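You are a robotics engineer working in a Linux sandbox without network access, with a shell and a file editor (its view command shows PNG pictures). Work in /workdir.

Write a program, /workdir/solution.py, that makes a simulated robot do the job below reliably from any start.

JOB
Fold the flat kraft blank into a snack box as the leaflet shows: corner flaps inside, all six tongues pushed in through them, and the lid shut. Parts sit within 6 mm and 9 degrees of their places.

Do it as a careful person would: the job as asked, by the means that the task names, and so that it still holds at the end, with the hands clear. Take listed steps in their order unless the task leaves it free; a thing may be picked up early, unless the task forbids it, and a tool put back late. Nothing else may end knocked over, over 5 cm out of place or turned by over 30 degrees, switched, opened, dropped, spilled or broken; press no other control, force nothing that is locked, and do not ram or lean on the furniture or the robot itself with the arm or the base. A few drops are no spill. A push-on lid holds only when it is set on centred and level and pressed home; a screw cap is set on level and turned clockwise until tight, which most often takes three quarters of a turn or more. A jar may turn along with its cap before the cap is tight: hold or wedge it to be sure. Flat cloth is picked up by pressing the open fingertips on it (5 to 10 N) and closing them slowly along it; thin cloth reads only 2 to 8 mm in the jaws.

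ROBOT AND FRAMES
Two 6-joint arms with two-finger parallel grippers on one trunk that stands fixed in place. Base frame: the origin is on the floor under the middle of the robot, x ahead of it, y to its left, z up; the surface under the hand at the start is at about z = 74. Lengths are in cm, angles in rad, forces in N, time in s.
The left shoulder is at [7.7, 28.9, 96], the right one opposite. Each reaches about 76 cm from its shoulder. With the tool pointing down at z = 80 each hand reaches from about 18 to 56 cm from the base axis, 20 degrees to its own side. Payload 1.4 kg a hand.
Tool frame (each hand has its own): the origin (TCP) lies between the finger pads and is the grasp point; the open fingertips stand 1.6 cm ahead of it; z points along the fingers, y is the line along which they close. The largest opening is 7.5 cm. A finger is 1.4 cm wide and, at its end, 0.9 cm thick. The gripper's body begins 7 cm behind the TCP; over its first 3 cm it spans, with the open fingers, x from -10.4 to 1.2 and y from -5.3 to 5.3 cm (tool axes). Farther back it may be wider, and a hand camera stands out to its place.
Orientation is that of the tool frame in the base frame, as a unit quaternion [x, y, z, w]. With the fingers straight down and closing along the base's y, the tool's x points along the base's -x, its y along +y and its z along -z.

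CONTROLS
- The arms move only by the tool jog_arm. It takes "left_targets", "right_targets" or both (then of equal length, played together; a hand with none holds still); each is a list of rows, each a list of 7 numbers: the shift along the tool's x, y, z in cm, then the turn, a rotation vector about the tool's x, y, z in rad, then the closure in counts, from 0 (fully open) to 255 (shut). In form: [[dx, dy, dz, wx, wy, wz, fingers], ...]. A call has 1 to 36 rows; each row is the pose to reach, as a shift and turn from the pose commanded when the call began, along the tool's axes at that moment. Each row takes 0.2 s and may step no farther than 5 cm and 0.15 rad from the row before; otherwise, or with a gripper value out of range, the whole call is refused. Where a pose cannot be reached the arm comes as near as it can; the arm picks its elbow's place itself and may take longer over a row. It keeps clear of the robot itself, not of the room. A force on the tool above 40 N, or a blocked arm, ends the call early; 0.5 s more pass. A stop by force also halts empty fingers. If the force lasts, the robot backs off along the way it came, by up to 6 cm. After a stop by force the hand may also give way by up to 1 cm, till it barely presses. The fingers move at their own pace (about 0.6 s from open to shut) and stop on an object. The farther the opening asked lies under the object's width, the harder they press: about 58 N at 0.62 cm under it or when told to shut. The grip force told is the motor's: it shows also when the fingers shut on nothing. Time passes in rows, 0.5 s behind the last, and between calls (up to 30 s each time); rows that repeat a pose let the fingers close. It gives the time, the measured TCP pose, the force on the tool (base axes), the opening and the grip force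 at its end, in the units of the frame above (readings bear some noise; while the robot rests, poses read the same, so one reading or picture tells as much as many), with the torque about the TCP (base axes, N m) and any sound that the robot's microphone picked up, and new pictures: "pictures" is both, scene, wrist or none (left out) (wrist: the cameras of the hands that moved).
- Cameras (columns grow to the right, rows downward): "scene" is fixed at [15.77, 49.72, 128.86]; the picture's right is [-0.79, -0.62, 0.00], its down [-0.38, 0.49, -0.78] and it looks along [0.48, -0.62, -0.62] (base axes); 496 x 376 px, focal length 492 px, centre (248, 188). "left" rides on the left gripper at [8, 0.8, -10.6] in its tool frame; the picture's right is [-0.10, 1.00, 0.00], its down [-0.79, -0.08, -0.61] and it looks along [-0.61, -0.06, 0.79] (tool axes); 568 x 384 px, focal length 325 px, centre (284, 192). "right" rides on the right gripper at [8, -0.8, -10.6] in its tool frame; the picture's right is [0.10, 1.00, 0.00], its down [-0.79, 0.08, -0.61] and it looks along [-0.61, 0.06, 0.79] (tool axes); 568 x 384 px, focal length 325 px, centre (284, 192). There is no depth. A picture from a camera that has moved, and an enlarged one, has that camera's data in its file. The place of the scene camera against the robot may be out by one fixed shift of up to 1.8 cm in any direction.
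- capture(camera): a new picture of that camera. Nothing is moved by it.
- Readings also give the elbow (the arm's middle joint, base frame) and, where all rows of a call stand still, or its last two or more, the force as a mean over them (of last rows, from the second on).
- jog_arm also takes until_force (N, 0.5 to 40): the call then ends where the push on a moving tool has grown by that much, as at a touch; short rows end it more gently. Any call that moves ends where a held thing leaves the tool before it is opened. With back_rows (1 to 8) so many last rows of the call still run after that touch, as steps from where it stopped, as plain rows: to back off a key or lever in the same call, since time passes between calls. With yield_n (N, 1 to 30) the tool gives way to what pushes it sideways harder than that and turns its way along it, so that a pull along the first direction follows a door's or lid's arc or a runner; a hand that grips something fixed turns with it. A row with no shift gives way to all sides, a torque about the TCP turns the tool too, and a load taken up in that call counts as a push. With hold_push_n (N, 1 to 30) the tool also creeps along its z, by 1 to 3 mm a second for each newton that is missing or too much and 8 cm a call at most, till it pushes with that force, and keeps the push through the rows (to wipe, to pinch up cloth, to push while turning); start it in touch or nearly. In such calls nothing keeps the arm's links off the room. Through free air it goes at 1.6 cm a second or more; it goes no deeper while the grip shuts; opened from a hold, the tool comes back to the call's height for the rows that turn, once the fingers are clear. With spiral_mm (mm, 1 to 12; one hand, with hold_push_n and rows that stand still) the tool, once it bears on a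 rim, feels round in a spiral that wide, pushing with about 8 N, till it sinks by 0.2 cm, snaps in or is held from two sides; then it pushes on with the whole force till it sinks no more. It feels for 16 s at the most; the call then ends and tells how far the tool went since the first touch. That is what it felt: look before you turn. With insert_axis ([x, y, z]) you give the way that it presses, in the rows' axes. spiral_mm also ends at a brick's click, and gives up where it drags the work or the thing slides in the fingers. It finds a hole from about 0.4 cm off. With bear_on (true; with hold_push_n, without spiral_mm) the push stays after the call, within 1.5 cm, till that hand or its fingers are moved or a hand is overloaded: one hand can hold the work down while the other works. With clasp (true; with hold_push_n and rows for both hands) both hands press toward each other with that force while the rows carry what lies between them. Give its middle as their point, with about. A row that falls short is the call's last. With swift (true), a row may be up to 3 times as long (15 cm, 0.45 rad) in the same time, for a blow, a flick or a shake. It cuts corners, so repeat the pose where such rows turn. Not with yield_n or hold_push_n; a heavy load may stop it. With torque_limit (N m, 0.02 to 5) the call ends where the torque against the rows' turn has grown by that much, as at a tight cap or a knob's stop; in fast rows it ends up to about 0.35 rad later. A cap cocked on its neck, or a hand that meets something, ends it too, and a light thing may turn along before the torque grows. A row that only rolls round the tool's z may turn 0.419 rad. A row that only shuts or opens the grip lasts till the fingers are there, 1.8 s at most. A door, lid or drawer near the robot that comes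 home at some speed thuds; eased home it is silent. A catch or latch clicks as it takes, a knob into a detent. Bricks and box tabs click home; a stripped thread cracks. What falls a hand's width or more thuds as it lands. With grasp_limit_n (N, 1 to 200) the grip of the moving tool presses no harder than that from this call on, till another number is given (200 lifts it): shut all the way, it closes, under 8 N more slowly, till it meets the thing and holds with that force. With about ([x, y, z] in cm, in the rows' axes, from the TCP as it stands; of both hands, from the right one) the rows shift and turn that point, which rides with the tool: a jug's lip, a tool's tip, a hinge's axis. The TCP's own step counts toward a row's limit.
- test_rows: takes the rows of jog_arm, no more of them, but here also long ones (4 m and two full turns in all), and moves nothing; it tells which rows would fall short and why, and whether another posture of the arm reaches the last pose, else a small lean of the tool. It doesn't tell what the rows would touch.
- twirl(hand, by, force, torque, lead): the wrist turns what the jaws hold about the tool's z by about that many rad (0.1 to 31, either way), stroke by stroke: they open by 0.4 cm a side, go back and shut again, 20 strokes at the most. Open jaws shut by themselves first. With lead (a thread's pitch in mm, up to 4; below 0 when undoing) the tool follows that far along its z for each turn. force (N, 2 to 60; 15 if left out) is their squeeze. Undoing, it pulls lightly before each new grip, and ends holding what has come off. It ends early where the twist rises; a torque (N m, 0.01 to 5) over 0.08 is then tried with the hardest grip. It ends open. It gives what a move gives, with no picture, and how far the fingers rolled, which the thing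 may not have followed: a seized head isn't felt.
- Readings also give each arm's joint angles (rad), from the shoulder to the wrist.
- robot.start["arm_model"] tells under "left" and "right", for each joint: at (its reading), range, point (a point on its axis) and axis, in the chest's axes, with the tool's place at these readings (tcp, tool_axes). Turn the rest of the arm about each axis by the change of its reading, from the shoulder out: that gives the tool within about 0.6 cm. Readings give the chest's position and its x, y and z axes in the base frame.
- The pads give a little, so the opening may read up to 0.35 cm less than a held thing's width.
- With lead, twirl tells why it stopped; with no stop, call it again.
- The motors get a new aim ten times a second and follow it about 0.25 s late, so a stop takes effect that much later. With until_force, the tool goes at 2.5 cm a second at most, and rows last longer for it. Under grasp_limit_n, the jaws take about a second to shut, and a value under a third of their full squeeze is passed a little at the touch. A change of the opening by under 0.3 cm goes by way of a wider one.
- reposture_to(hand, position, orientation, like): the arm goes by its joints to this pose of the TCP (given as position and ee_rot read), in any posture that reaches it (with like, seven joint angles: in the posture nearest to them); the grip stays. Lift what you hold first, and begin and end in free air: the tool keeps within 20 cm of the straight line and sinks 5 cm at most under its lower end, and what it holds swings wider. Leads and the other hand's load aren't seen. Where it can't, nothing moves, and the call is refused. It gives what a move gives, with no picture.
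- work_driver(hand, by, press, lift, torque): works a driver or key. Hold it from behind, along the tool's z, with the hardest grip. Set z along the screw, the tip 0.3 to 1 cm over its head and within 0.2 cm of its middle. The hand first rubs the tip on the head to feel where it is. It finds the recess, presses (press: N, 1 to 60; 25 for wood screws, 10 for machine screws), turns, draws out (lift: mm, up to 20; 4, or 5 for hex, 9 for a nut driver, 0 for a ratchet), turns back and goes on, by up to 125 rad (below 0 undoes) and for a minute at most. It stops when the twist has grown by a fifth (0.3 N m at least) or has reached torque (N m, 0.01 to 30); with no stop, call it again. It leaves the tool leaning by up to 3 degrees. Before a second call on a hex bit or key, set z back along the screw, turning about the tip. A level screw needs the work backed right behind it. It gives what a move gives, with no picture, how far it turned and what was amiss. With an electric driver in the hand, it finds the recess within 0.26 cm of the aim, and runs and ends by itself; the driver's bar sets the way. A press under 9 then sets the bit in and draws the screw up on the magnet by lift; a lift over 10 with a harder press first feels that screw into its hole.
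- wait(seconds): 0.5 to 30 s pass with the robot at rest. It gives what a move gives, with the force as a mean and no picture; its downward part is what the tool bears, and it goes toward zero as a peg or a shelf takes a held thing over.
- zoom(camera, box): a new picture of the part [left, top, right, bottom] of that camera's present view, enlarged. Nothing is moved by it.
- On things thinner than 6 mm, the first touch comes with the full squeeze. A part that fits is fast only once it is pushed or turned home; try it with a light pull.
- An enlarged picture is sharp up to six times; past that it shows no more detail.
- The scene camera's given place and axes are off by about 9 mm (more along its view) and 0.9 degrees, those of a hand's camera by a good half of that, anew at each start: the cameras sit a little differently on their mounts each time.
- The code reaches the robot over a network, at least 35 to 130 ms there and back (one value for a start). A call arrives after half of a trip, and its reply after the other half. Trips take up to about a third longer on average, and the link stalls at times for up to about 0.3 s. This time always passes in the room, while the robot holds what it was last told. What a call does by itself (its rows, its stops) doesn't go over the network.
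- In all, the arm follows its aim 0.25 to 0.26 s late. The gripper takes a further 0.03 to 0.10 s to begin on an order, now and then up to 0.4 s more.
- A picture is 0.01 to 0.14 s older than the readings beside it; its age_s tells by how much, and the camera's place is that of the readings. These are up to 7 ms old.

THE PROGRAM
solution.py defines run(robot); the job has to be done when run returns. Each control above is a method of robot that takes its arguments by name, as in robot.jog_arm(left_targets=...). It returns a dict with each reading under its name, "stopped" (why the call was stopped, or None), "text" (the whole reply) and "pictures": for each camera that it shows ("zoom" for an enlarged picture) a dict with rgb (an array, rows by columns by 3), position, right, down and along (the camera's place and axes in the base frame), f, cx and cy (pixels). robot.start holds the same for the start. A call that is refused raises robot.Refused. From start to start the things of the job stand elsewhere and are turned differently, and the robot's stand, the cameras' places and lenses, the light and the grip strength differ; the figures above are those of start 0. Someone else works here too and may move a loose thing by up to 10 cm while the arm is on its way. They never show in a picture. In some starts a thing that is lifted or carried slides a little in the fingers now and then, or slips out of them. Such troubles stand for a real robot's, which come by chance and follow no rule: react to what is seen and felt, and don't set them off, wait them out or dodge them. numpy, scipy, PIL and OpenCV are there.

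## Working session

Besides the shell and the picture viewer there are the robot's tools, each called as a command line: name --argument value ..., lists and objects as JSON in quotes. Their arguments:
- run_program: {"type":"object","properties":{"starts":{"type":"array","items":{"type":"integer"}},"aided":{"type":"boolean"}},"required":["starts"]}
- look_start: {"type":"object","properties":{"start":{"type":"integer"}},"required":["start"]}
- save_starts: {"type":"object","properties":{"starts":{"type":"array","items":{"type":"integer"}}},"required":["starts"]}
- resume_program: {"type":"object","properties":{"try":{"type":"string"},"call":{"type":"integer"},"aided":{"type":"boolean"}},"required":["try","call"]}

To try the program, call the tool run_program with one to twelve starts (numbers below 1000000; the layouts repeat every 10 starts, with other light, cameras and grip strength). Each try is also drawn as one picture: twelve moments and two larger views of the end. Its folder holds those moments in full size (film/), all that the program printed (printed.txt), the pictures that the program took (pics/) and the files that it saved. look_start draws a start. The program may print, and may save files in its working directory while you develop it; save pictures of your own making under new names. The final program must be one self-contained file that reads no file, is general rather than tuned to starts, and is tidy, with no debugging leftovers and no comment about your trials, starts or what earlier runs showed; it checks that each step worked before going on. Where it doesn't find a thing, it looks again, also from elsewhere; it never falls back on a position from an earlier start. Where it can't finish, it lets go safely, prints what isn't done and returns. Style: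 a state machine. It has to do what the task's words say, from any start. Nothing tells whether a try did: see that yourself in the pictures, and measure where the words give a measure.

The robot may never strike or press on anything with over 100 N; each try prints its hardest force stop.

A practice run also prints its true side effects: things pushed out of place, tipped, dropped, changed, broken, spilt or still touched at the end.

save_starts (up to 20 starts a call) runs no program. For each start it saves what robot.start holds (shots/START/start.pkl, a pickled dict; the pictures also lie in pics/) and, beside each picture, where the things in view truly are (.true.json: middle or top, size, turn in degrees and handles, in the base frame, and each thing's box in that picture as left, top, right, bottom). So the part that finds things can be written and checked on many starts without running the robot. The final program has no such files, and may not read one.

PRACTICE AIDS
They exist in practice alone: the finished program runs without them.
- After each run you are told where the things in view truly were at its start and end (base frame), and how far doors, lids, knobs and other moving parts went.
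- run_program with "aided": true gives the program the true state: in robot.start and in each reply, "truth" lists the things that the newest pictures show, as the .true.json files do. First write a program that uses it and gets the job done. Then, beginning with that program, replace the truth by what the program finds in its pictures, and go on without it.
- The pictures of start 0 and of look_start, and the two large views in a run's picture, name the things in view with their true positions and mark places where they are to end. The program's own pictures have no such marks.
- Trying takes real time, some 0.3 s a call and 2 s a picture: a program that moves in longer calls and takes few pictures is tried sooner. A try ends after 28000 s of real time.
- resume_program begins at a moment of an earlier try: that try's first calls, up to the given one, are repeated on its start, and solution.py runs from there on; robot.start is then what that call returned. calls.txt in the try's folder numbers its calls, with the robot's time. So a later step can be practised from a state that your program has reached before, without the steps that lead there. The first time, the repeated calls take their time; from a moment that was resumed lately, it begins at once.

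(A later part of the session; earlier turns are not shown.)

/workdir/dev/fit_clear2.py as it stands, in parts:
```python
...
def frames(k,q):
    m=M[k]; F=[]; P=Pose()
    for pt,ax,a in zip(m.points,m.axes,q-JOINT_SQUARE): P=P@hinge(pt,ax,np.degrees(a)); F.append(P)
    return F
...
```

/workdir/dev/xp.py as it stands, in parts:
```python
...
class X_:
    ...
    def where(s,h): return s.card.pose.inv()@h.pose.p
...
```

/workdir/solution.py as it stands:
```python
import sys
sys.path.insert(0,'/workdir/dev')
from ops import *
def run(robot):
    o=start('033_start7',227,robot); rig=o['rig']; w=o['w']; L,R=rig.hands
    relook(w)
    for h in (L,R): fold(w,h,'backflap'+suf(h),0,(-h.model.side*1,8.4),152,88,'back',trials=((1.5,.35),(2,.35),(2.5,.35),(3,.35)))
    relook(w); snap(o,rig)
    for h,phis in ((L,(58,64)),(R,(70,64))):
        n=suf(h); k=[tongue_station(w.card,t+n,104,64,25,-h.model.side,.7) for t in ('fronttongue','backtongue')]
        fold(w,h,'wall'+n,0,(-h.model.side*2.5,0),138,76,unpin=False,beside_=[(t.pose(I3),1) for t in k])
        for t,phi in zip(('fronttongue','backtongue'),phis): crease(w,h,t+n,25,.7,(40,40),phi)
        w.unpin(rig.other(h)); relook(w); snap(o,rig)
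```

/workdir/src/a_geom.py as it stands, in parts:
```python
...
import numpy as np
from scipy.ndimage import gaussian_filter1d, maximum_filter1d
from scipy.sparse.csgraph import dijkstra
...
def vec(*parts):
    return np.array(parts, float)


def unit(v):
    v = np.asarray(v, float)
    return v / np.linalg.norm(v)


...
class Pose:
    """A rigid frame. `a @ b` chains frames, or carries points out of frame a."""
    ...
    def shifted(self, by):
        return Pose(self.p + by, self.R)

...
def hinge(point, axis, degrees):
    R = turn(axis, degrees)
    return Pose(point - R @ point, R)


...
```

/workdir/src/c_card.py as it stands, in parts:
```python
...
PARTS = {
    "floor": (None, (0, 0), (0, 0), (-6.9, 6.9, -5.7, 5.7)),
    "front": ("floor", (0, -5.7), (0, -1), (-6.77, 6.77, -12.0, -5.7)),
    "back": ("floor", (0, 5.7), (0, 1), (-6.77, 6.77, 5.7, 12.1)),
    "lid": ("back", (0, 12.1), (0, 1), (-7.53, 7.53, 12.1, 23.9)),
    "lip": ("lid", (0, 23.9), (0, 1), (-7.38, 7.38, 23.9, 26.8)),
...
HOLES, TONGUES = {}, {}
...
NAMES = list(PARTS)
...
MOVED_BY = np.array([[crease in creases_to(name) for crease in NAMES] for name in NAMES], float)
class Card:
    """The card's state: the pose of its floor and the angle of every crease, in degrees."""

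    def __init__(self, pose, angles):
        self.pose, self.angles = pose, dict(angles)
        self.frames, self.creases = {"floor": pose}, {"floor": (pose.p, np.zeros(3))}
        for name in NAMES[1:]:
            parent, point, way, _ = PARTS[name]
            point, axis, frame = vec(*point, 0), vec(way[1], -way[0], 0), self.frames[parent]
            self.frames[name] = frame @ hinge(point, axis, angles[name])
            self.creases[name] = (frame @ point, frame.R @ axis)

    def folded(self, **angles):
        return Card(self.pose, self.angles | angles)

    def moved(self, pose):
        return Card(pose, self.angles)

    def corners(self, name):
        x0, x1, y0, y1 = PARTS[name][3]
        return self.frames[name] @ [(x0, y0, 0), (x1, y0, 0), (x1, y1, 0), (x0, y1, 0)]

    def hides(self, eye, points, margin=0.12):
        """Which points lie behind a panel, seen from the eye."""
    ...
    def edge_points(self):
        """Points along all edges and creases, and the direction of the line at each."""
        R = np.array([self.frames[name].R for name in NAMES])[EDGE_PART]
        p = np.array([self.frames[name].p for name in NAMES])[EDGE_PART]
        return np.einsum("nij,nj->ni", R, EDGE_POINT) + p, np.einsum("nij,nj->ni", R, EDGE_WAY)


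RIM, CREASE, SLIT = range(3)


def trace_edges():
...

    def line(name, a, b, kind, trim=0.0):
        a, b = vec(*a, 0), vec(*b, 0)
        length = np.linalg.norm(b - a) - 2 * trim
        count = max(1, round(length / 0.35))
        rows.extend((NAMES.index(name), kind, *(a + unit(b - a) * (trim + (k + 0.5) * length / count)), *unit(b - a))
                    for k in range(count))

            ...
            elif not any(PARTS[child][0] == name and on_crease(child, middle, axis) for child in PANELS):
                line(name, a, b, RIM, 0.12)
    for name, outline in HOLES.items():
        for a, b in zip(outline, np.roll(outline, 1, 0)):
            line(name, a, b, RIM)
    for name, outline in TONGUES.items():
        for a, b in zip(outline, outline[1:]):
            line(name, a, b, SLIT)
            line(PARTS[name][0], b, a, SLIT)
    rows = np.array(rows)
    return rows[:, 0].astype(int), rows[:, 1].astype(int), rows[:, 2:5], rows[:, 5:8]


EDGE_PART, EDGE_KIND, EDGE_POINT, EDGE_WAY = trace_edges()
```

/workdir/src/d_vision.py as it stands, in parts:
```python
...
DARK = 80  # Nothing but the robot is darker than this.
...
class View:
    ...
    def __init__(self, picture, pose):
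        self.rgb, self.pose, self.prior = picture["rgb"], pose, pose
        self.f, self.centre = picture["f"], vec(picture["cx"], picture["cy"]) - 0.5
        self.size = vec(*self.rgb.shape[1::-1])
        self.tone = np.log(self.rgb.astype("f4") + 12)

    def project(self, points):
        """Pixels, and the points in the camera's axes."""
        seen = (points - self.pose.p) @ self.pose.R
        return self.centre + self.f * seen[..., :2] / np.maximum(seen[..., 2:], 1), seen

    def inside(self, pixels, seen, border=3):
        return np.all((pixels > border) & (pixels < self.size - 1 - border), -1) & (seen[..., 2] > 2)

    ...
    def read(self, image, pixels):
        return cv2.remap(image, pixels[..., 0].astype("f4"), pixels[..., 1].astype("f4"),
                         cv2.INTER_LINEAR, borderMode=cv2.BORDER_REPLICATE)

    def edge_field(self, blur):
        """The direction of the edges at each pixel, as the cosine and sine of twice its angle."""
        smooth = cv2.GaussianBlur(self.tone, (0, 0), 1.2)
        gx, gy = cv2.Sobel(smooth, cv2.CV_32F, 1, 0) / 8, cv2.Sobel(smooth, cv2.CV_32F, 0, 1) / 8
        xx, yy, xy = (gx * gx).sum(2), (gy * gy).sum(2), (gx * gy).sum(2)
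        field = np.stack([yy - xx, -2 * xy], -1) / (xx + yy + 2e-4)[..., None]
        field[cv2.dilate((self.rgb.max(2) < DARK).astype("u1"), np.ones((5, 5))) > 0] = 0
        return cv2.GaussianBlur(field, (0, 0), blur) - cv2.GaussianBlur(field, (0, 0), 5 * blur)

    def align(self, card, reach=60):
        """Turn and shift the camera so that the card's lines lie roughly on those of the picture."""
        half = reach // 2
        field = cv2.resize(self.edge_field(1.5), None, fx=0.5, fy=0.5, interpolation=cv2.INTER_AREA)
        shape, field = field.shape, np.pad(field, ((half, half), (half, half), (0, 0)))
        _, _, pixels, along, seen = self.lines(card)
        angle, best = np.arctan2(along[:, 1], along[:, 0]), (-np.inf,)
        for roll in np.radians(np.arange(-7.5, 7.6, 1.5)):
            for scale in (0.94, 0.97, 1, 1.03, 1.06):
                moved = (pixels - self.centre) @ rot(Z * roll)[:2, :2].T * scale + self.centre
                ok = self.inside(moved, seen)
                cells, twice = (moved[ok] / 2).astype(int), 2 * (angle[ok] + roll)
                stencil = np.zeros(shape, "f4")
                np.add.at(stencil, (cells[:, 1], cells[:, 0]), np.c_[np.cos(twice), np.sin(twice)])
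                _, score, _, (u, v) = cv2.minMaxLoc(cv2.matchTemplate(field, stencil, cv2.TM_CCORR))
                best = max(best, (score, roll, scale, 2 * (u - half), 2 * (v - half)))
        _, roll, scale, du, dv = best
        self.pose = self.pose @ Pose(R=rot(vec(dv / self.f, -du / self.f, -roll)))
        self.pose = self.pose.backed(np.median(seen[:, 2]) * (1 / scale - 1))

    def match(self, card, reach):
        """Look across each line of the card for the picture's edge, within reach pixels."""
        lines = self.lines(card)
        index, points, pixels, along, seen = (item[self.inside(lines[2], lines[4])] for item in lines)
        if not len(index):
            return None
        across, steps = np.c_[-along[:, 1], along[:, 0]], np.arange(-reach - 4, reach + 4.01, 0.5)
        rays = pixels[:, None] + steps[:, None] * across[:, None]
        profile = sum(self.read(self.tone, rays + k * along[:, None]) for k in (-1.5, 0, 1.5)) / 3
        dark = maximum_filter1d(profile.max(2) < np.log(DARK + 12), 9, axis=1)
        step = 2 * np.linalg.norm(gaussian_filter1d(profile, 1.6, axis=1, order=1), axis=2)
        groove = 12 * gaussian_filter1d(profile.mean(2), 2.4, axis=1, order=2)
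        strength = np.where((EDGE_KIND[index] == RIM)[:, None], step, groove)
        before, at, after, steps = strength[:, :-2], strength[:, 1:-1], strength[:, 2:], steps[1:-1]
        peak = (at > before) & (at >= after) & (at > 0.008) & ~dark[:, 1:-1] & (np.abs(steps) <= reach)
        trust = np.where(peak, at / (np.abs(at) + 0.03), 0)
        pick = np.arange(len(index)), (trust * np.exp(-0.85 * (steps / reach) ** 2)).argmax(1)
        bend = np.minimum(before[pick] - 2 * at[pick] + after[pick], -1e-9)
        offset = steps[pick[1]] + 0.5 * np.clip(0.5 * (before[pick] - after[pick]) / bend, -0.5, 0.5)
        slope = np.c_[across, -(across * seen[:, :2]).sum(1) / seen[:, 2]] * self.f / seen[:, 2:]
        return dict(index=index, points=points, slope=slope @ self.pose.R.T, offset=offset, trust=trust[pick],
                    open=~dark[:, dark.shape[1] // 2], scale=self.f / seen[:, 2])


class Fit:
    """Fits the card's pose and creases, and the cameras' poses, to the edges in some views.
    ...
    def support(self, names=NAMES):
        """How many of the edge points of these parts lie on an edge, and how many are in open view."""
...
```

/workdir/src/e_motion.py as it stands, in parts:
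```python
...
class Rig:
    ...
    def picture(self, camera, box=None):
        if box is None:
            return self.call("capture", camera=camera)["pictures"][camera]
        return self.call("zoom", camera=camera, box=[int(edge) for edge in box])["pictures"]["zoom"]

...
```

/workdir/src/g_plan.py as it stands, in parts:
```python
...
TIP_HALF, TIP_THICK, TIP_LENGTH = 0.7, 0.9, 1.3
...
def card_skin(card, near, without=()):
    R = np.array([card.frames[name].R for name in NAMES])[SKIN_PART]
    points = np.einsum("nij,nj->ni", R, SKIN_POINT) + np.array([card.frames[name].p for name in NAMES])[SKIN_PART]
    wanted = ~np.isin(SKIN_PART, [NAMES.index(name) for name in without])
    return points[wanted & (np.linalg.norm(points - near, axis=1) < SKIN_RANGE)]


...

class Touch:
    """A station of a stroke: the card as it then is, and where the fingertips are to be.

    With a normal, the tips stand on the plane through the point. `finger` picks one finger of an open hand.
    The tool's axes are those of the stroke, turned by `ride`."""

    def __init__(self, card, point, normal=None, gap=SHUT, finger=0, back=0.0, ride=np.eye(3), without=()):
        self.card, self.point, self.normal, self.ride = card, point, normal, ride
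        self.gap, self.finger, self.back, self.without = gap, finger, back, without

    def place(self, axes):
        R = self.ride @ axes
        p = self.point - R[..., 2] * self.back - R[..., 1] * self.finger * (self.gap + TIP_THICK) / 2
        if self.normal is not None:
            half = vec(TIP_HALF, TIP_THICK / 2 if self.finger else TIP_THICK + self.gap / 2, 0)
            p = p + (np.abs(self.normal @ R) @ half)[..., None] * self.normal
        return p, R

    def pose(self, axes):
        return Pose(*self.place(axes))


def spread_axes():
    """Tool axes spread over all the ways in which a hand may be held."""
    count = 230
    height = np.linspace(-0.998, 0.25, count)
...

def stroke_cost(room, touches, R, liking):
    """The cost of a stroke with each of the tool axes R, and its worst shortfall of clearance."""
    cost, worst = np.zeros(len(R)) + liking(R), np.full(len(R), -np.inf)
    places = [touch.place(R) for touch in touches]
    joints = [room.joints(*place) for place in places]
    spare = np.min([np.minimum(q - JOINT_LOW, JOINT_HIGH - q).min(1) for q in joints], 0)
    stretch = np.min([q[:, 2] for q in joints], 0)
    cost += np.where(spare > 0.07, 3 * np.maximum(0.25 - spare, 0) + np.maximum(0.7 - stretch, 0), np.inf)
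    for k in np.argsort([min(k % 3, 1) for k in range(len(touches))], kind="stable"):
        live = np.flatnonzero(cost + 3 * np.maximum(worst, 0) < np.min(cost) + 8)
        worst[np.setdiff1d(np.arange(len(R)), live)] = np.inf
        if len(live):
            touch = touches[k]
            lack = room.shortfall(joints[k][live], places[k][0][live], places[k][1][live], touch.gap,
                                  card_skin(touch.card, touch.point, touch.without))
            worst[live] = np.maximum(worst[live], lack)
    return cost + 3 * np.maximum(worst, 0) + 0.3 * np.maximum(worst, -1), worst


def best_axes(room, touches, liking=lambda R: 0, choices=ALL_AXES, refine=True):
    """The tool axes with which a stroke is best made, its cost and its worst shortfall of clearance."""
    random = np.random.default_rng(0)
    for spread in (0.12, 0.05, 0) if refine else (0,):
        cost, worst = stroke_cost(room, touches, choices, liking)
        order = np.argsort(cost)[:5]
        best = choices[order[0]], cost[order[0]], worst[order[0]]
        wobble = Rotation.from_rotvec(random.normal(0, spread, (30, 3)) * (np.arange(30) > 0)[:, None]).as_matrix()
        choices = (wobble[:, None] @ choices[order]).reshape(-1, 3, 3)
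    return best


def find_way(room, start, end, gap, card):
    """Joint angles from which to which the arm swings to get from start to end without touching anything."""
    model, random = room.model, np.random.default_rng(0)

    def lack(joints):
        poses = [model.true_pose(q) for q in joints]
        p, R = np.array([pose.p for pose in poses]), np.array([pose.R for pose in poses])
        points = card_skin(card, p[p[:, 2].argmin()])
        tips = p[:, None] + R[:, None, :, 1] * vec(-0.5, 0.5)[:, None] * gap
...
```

```bash
cd /workdir; cp -r src /tmp/src_bak; python3 - <<'E'
s=open('src/c_card.py').read()
s=s.replace('''    "floor": (None, (0, 0), (0, 0), (-6.9, 6.9, -5.7, 5.7)),
    "front": ("floor", (0, -5.7), (0, -1), (-6.77, 6.77, -12.0, -5.7)),
    "back": ("floor", (0, 5.7), (0, 1), (-6.77, 6.77, 5.7, 12.1)),
''','''    "back": (None, (0, 0), (0, 0), (-6.77, 6.77, 5.7, 12.1)),
    "floor": ("back", (0, 5.7), (0, -1), (-6.9, 6.9, -5.7, 5.7)),
    "front": ("floor", (0, -5.7), (0, -1), (-6.77, 6.77, -12.0, -5.7)),
''')
s=s.replace('"""The card\'s state: the pose of its floor and the angle','"""The card\'s state: the pose of its back wall\'s plane and the angle')
s=s.replace('{"floor": pose}, {"floor": (pose.p, np.zeros(3))}','{"back": pose}, {"back": (pose.p, np.zeros(3))}')
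s=s.replace('''    def corners(self, name):''','''    def at(self, name, point, off=0.0):
        """Where a point of a part is, or a point so far off its inner face."""
        return self.frames[name] @ (*point, off)

    def corners(self, name):''')
open('src/c_card.py','w').write(s)

s=open('src/d_vision.py').read()
s=s.replace('''        self.tone = np.log(self.rgb.astype("f4") + 12)
''','''        self.tone = np.log(self.rgb.astype("f4") + 12)
        self.dark = cv2.dilate((self.rgb.max(2) < DARK).astype("u1"), np.ones((5, 5))) > 0
        self.fields = {}
''')
old=s[s.index("    def edge_field(self, blur):"):s.index("    def align(self")]
new='''    def edge_field(self, blur):
        """The direction of the edges at each pixel, as the cosine and sine of twice its angle."""
        if blur not in self.fields:
            smooth = cv2.GaussianBlur(self.tone, (0, 0), 1.2)
            gx, gy = cv2.Sobel(smooth, cv2.CV_32F, 1, 0) / 8, cv2.Sobel(smooth, cv2.CV_32F, 0, 1) / 8
            xx, yy, xy = (gx * gx).sum(2), (gy * gy).sum(2), (gx * gy).sum(2)
            field = np.stack([yy - xx, -2 * xy], -1) / (xx + yy + 2e-4)[..., None]
            field[self.dark] = 0
            self.fields[blur] = cv2.GaussianBlur(field, (0, 0), blur) - cv2.GaussianBlur(field, (0, 0), 5 * blur)
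        return self.fields[blur]

    def agreement(self, points, ways, blur, toll):
        """How well lines through the points lie on edges of the picture. Each point in open view costs a toll."""
        pixels, seen = self.project(points)
        du, dv = np.moveaxis(self.project(points + 0.05 * ways)[0] - pixels, -1, 0)
        u, v = np.moveaxis(np.clip(pixels + 0.5, 0, self.size - 1).astype(int), -1, 0)
        field = self.edge_field(blur)[v, u]
        value = (field[..., 0] * (du * du - dv * dv) + field[..., 1] * 2 * du * dv) / (du * du + dv * dv + 1e-9)
        return ((value - toll) * (self.inside(pixels, seen) & ~self.dark[v, u])).sum(-1)

'''
s=s.replace(old,new)
s=s.replace('''        strength = np.where((EDGE_KIND[index] == RIM)[:, None], step, groove)
''','''        strength = np.where(card.free_edges()[index, None], step, groove)
''')
s+='''
    def share(self, names=NAMES):
        hits, shown = self.support(names)
        return hits / shown if shown else 0.0


def scan_crease(card, name, views):
    """The card with one crease at the angle that the pictures bear out best."""
    mine = MOVED_BY[EDGE_PART, NAMES.index(name)] > 0

    def score(folded):
        points, ways = (item[mine] for item in folded.edge_points())
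        shown = [~folded.hides(view.pose.p, points) for view in views]
        return sum(view.agreement(points[k], ways[k], 1.5, 0.15) for view, k in zip(views, shown))

    step = 4 if name in TONGUES else 2
    return max((card.folded(**{name: angle}) for angle in range(0, 135, step)), key=score)


def search_table(card, views, reach, swing, count=4):
    """The likeliest places of the card within a reach in cm and a swing in degrees of where it was."""
    points, ways = card.edge_points()
    middle, steps = points.mean(0), np.arange(-reach, reach + 0.1, 0.7)
    shifts = np.stack(np.meshgrid(steps, steps, [0]), -1).reshape(-1, 3)
    shown = [np.flatnonzero(~card.hides(view.pose.p, points))[::4] for view in views]
    turns = [hinge(middle, Z, angle) for angle in np.arange(-swing, swing + 1, 3)]
    scores = np.array([sum(view.agreement(way @ points[k] + shifts[:, None], ways[k] @ way.R.T, 4, 0.03)
                           for view, k in zip(views, shown)) for way in turns])
    peaks = np.argwhere(scores == maximum_filter(scores.reshape(len(turns), len(steps), -1), 5).reshape(scores.shape))
    peaks = peaks[np.argsort(-scores[tuple(peaks.T)])[:count]]
    return [card.moved(turns[i].shifted(shifts[j]) @ card.pose) for i, j in peaks]


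def recognise(card, views, doubtful=(), slack=(0.03, 0.1)):
    """Fit the card to some views, starting from how it is expected to be. The cameras have slack in cm and degrees."""
    def refine(guess):
        for view in views:
            view.pose = view.prior
        return Fit(guess, views, (0.5, 0.5, 0.03, 0.3, 0.3, 3), dict.fromkeys(NAMES[1:], 4), np.repeat(slack, 3))

    def mend(fit):
        for name in NAMES[1:]:
            hits, shown = fit.support([name])
            if name in doubtful or (shown >= 10 and hits < 0.6 * shown):
                other = scan_crease(fit.card, name, views)
                if abs(other.angles[name] - fit.card.angles[name]) > 3:
                    fit = max(fit, refine(other), key=Fit.merit)
        return fit

    best = refine(card)
    if best.share() > 0.7:
        best = mend(best)
    if best.share() < 0.85:
        guesses = [best] + [refine(guess) for guess in search_table(card, views, 12, 36)]
        best = mend(max(guesses, key=Fit.merit))
    return best
'''
s=s.replace('''    def share(self, names=NAMES):''','''    def merit(self):
        hits, shown = self.support()
        return hits - 0.6 * shown

    def share(self, names=NAMES):''')
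open('src/d_vision.py','w').write(s)

s=open('src/c_card.py').read()
s=s.replace('''

RIM, CREASE, SLIT = range(3)''','''
    def free_edges(self):
        """Which edge points show as a step in brightness rather than as a dark groove."""
        bent = np.array([name in TONGUES and self.angles[name] > 12 for name in NAMES])
        return (EDGE_KIND == RIM) | bent[EDGE_OWNER]


RIM, CREASE, SLIT = range(3)''')
s=s.replace('''    def line(name, a, b, kind, trim=0.0):''','''    def line(name, a, b, kind, trim=0.0, owner=None):''')
s=s.replace('''        rows.extend((NAMES.index(name), kind, *(a + unit(b - a) * (trim + (k + 0.5) * length / count)), *unit(b - a))
                    for k in range(count))''','''        rows.extend((NAMES.index(name), NAMES.index(owner or name), kind,
                     *(a + unit(b - a) * (trim + (k + 0.5) * length / count)), *unit(b - a)) for k in range(count))''')
s=s.replace("line(PARTS[name][0], b, a, SLIT)","line(PARTS[name][0], b, a, SLIT, owner=name)")
s=s.replace("return rows[:, 0].astype(int), rows[:, 1].astype(int), rows[:, 2:5], rows[:, 5:8]","return *rows[:, :3].astype(int).T, rows[:, 3:6], rows[:, 6:]")
s=s.replace("EDGE_PART, EDGE_KIND, EDGE_POINT","EDGE_PART, EDGE_OWNER, EDGE_KIND, EDGE_POINT")
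open('src/c_card.py','w').write(s)
s=open('src/a_geom.py').read()
s=s.replace("gaussian_filter1d, maximum_filter1d","gaussian_filter1d, maximum_filter, maximum_filter1d")
open('src/a_geom.py','w').write(s)

s=open('src/g_plan.py').read()
old=s[s.index("class Touch:"):s.index("def stroke_cost(")]
new='''class Touch:
    """A station of a stroke: the card as it then is, and where the hand is to be.

    The hand's point `lead` lies at the point. With a normal, the fingertips stand on the plane through the point.
    `finger` picks one finger of an open hand. The tool's axes are those of the stroke, turned by `ride`.
    The parts in `without` are meant to be touched."""

    def __init__(self, card, point, normal=None, gap=SHUT, finger=0, lead=(0, 0, 0), ride=np.eye(3), without=()):
        self.card, self.point, self.normal, self.ride = card, point, normal, ride
        self.gap, self.finger, self.without = gap, finger, without
        self.lead = vec(*lead) + finger * (gap + TIP_THICK) / 2 * Y

    def place(self, axes):
        R = self.ride @ axes
        p = self.point - R @ self.lead
        if self.normal is not None:
            half = vec(TIP_HALF, TIP_THICK / 2 if self.finger else TIP_THICK + self.gap / 2, 0)
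            p = p + (np.abs(self.normal @ R) @ half)[..., None] * self.normal
        return p, R

    def pose(self, axes=np.eye(3)):
        return Pose(*self.place(axes))


'''
s=s.replace(old,new)
old=s[s.index("def best_axes("):s.index("def find_way(")]
s=s.replace(old,'')
s=s.replace("def stroke_cost(room, touches, R, liking):","def stroke_cost(room, touches, R=np.eye(3)[None], liking=lambda R: 0):")
s=s.replace("card_skin(touch.card, touch.point, touch.without))","card_skin(touch.card, places[k][0][live].mean(0), touch.without))")
open('src/g_plan.py','w').write(s)
E
grep -n "back=" -r src dev/*.py | head -20; sed -n 1,400p dev/top.py; cat runs/008_start7/solution.py
```

```text
dev/exp_hook.py:31:        return Touch(k,F@(s*(6.77+4.0),-11.9,0)+nrm*off+c.pose.R[:,0]*s*out,nrm,back=-1.2,without=(n,))
dev/ops.py:64:def tongue_station(c,t,a,phi,slant,side,p,gap=None,back=0.):
dev/ops.py:74:    return Touch(k,F@tip,None,thick if gap is None else gap,back=back,ride=F.R@A,without=(wall,))
dev/ops.py:81:    w.go(h,S(a0,d0,gap=G,back=2.5).pose(I3),G); rig.settle(h); c=sight(w,h,{wall:4}); a0=c.angles[wall]
import sys; sys.path.insert(0,'/workdir/dev')
from xp import *
ims=[]
for s in range(10):
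    d=pickle.load(open(f'/workdir/shots/{s}/start.pkl','rb'))
    xs=np.arange(85,15,-.2); ys=np.arange(45,-40,-.2); G=np.stack(np.broadcast_arrays(xs[:,None],ys[None],74.),-1)
    im=np.zeros(G.shape,np.uint8)
    for c in ('scene','right','left'):
        p=d['pictures'][c]; v=View(p,stated_pose(p)); px,seen=v.project(G); ok=v.inside(px,seen,0); w=v.read(v.rgb,px); ok&=(w.max(2)>DARK)|(im.max(2)==0)
        if c!='scene': ok&=im.max(2)<=DARK+10
        im[ok]=w[ok]
    for x in range(20,85,10): cv2.line(im,(0,int((85-x)/.2)),(8,int((85-x)/.2)),(0,255,255)); cv2.putText(im,str(x),(10,int((85-x)/.2)+4),0,.35,(0,255,255))
    for x in range(20,85,10):
        for y in range(-30,45,10): cv2.circle(im,(int((45-y)/.2),int((85-x)/.2)),1,(255,0,0) if y else (0,0,255),-1)
    cv2.putText(im,str(s),(390,20),0,.7,(255,255,0),2); ims.append(im)
sheet(ims,4)
import sys,os,time
sys.path.insert(0,'/workdir/dev')
from devkit import *
from f_calib import *
def run(robot):
    robot=Proxy(robot); rig=Rig(robot)
    T=robot.box[0]
    card=Card(Pose((*T['centre'][:2],74.05),turn(Z,T['yaw'])),AS_CUT)
    cal=Calibration(rig.hands,card)
    park={h:Pose((28,38*h.model.side,97),DOWN) for h in rig.hands}
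    for h in rig.hands:
        q=h.joints_for(park[h]); P=h.model.forward(q)[0].backed(TIP)
        rig.call('reposture_to',hand=h.name,position=P.p.tolist(),orientation=Rotation.from_matrix(P.R).as_quat().tolist(),like=np.insert(q,2,0).tolist())
        h.sent,h.goal=P,q
    rng=np.random.default_rng(1); tips=[]
    for h in rig.hands:
        n=0; poses=[]
        while len(poses)<10:
            p=card.pose@[rng.uniform(-12,8),rng.uniform(-8,18),rng.uniform(5,12)]
            az=rng.uniform(-np.pi,np.pi); tilt=rng.uniform(0.2,1.0)
            R=rot([np.cos(az)*tilt,np.sin(az)*tilt,0])@rot([0,0,rng.uniform(-np.pi,np.pi)])@DOWN
            P=Pose(p,R); q=h.model.joints_for(P,.2)
            if q is None: continue
            if min((P@[x,y,-8.6])[2] for x in (-10.4,1.2) for y in (-5.3,5.3))<81: continue
            c=P@h.model.mount; al=c.R[:,2]
            if al[2]>-.5: continue
            hit=card.pose.inv()@(c.p+al*(74-c.p[2])/al[2])
            if abs(hit[0])>6 or not -4<hit[1]<16 or (P@[-10,0,-9.6])[0]>card.pose.p[0]+8: continue
            poses.append((q,P))
        cur=h.goal
        while poses:
            k=min(range(len(poses)),key=lambda k:np.abs(poses[k][0]-cur).max()); cur,P=poses.pop(k)
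            rig.swing(h,P,gap=SHUT,rest=1); e0=h.pose.p-h.target.p
            t=time.time(); v=rig.view(h); ok=cal.add_sight(h,v,n<2); n+=1
            print(h.name,ok,'track',e0,'surprise',v.pose.p-h.model.camera(h.q).p,'%.1fs'%(time.time()-t))
        P=Pose(card.pose@[-3,6*h.model.side+6,6],turn(Z,-30*h.model.side)@DOWN)
        rig.swing(h,P)
        for g in (7.5,4.5,2.0):
            rig.grip(h,g); rig.grip(h,g)
            for s in (-1,1):
                pt=FINGER_MARK*[1,s,1]+Y*s*h.opening/2
                cam=h.model.camera_in_hand(); d=cam.inv()@pt; u=vec(284,192)+324.6*d[:2]/d[2]
                v=rig.view(h,[u[0]-24,u[1]-16,u[0]+24,u[1]+16]); px=find_fingertip(v,d)
                ray=(px-v.centre)/v.f; tips.append((h.name,s,h.opening,ray,cam)); print(h.name,s,h.opening,ray*324.6,d[:2]/d[2]*324.6)
        rig.swing(h,park[h],gap=SHUT)
    for h in rig.hands: print(h.name,np.degrees(h.model.cal[ZEROS]),h.model.cal[6:9],np.degrees(h.model.cal[9:16]),h.model.cal[16:19],np.degrees(h.model.cal[19:]))
    print(np.array(cal.misses).std(0),cal.card.pose.p,np.degrees(rotvec(cal.card.pose.R)),T)
    snap(dict(rig=rig,cal=cal,tips=tips),rig)
```

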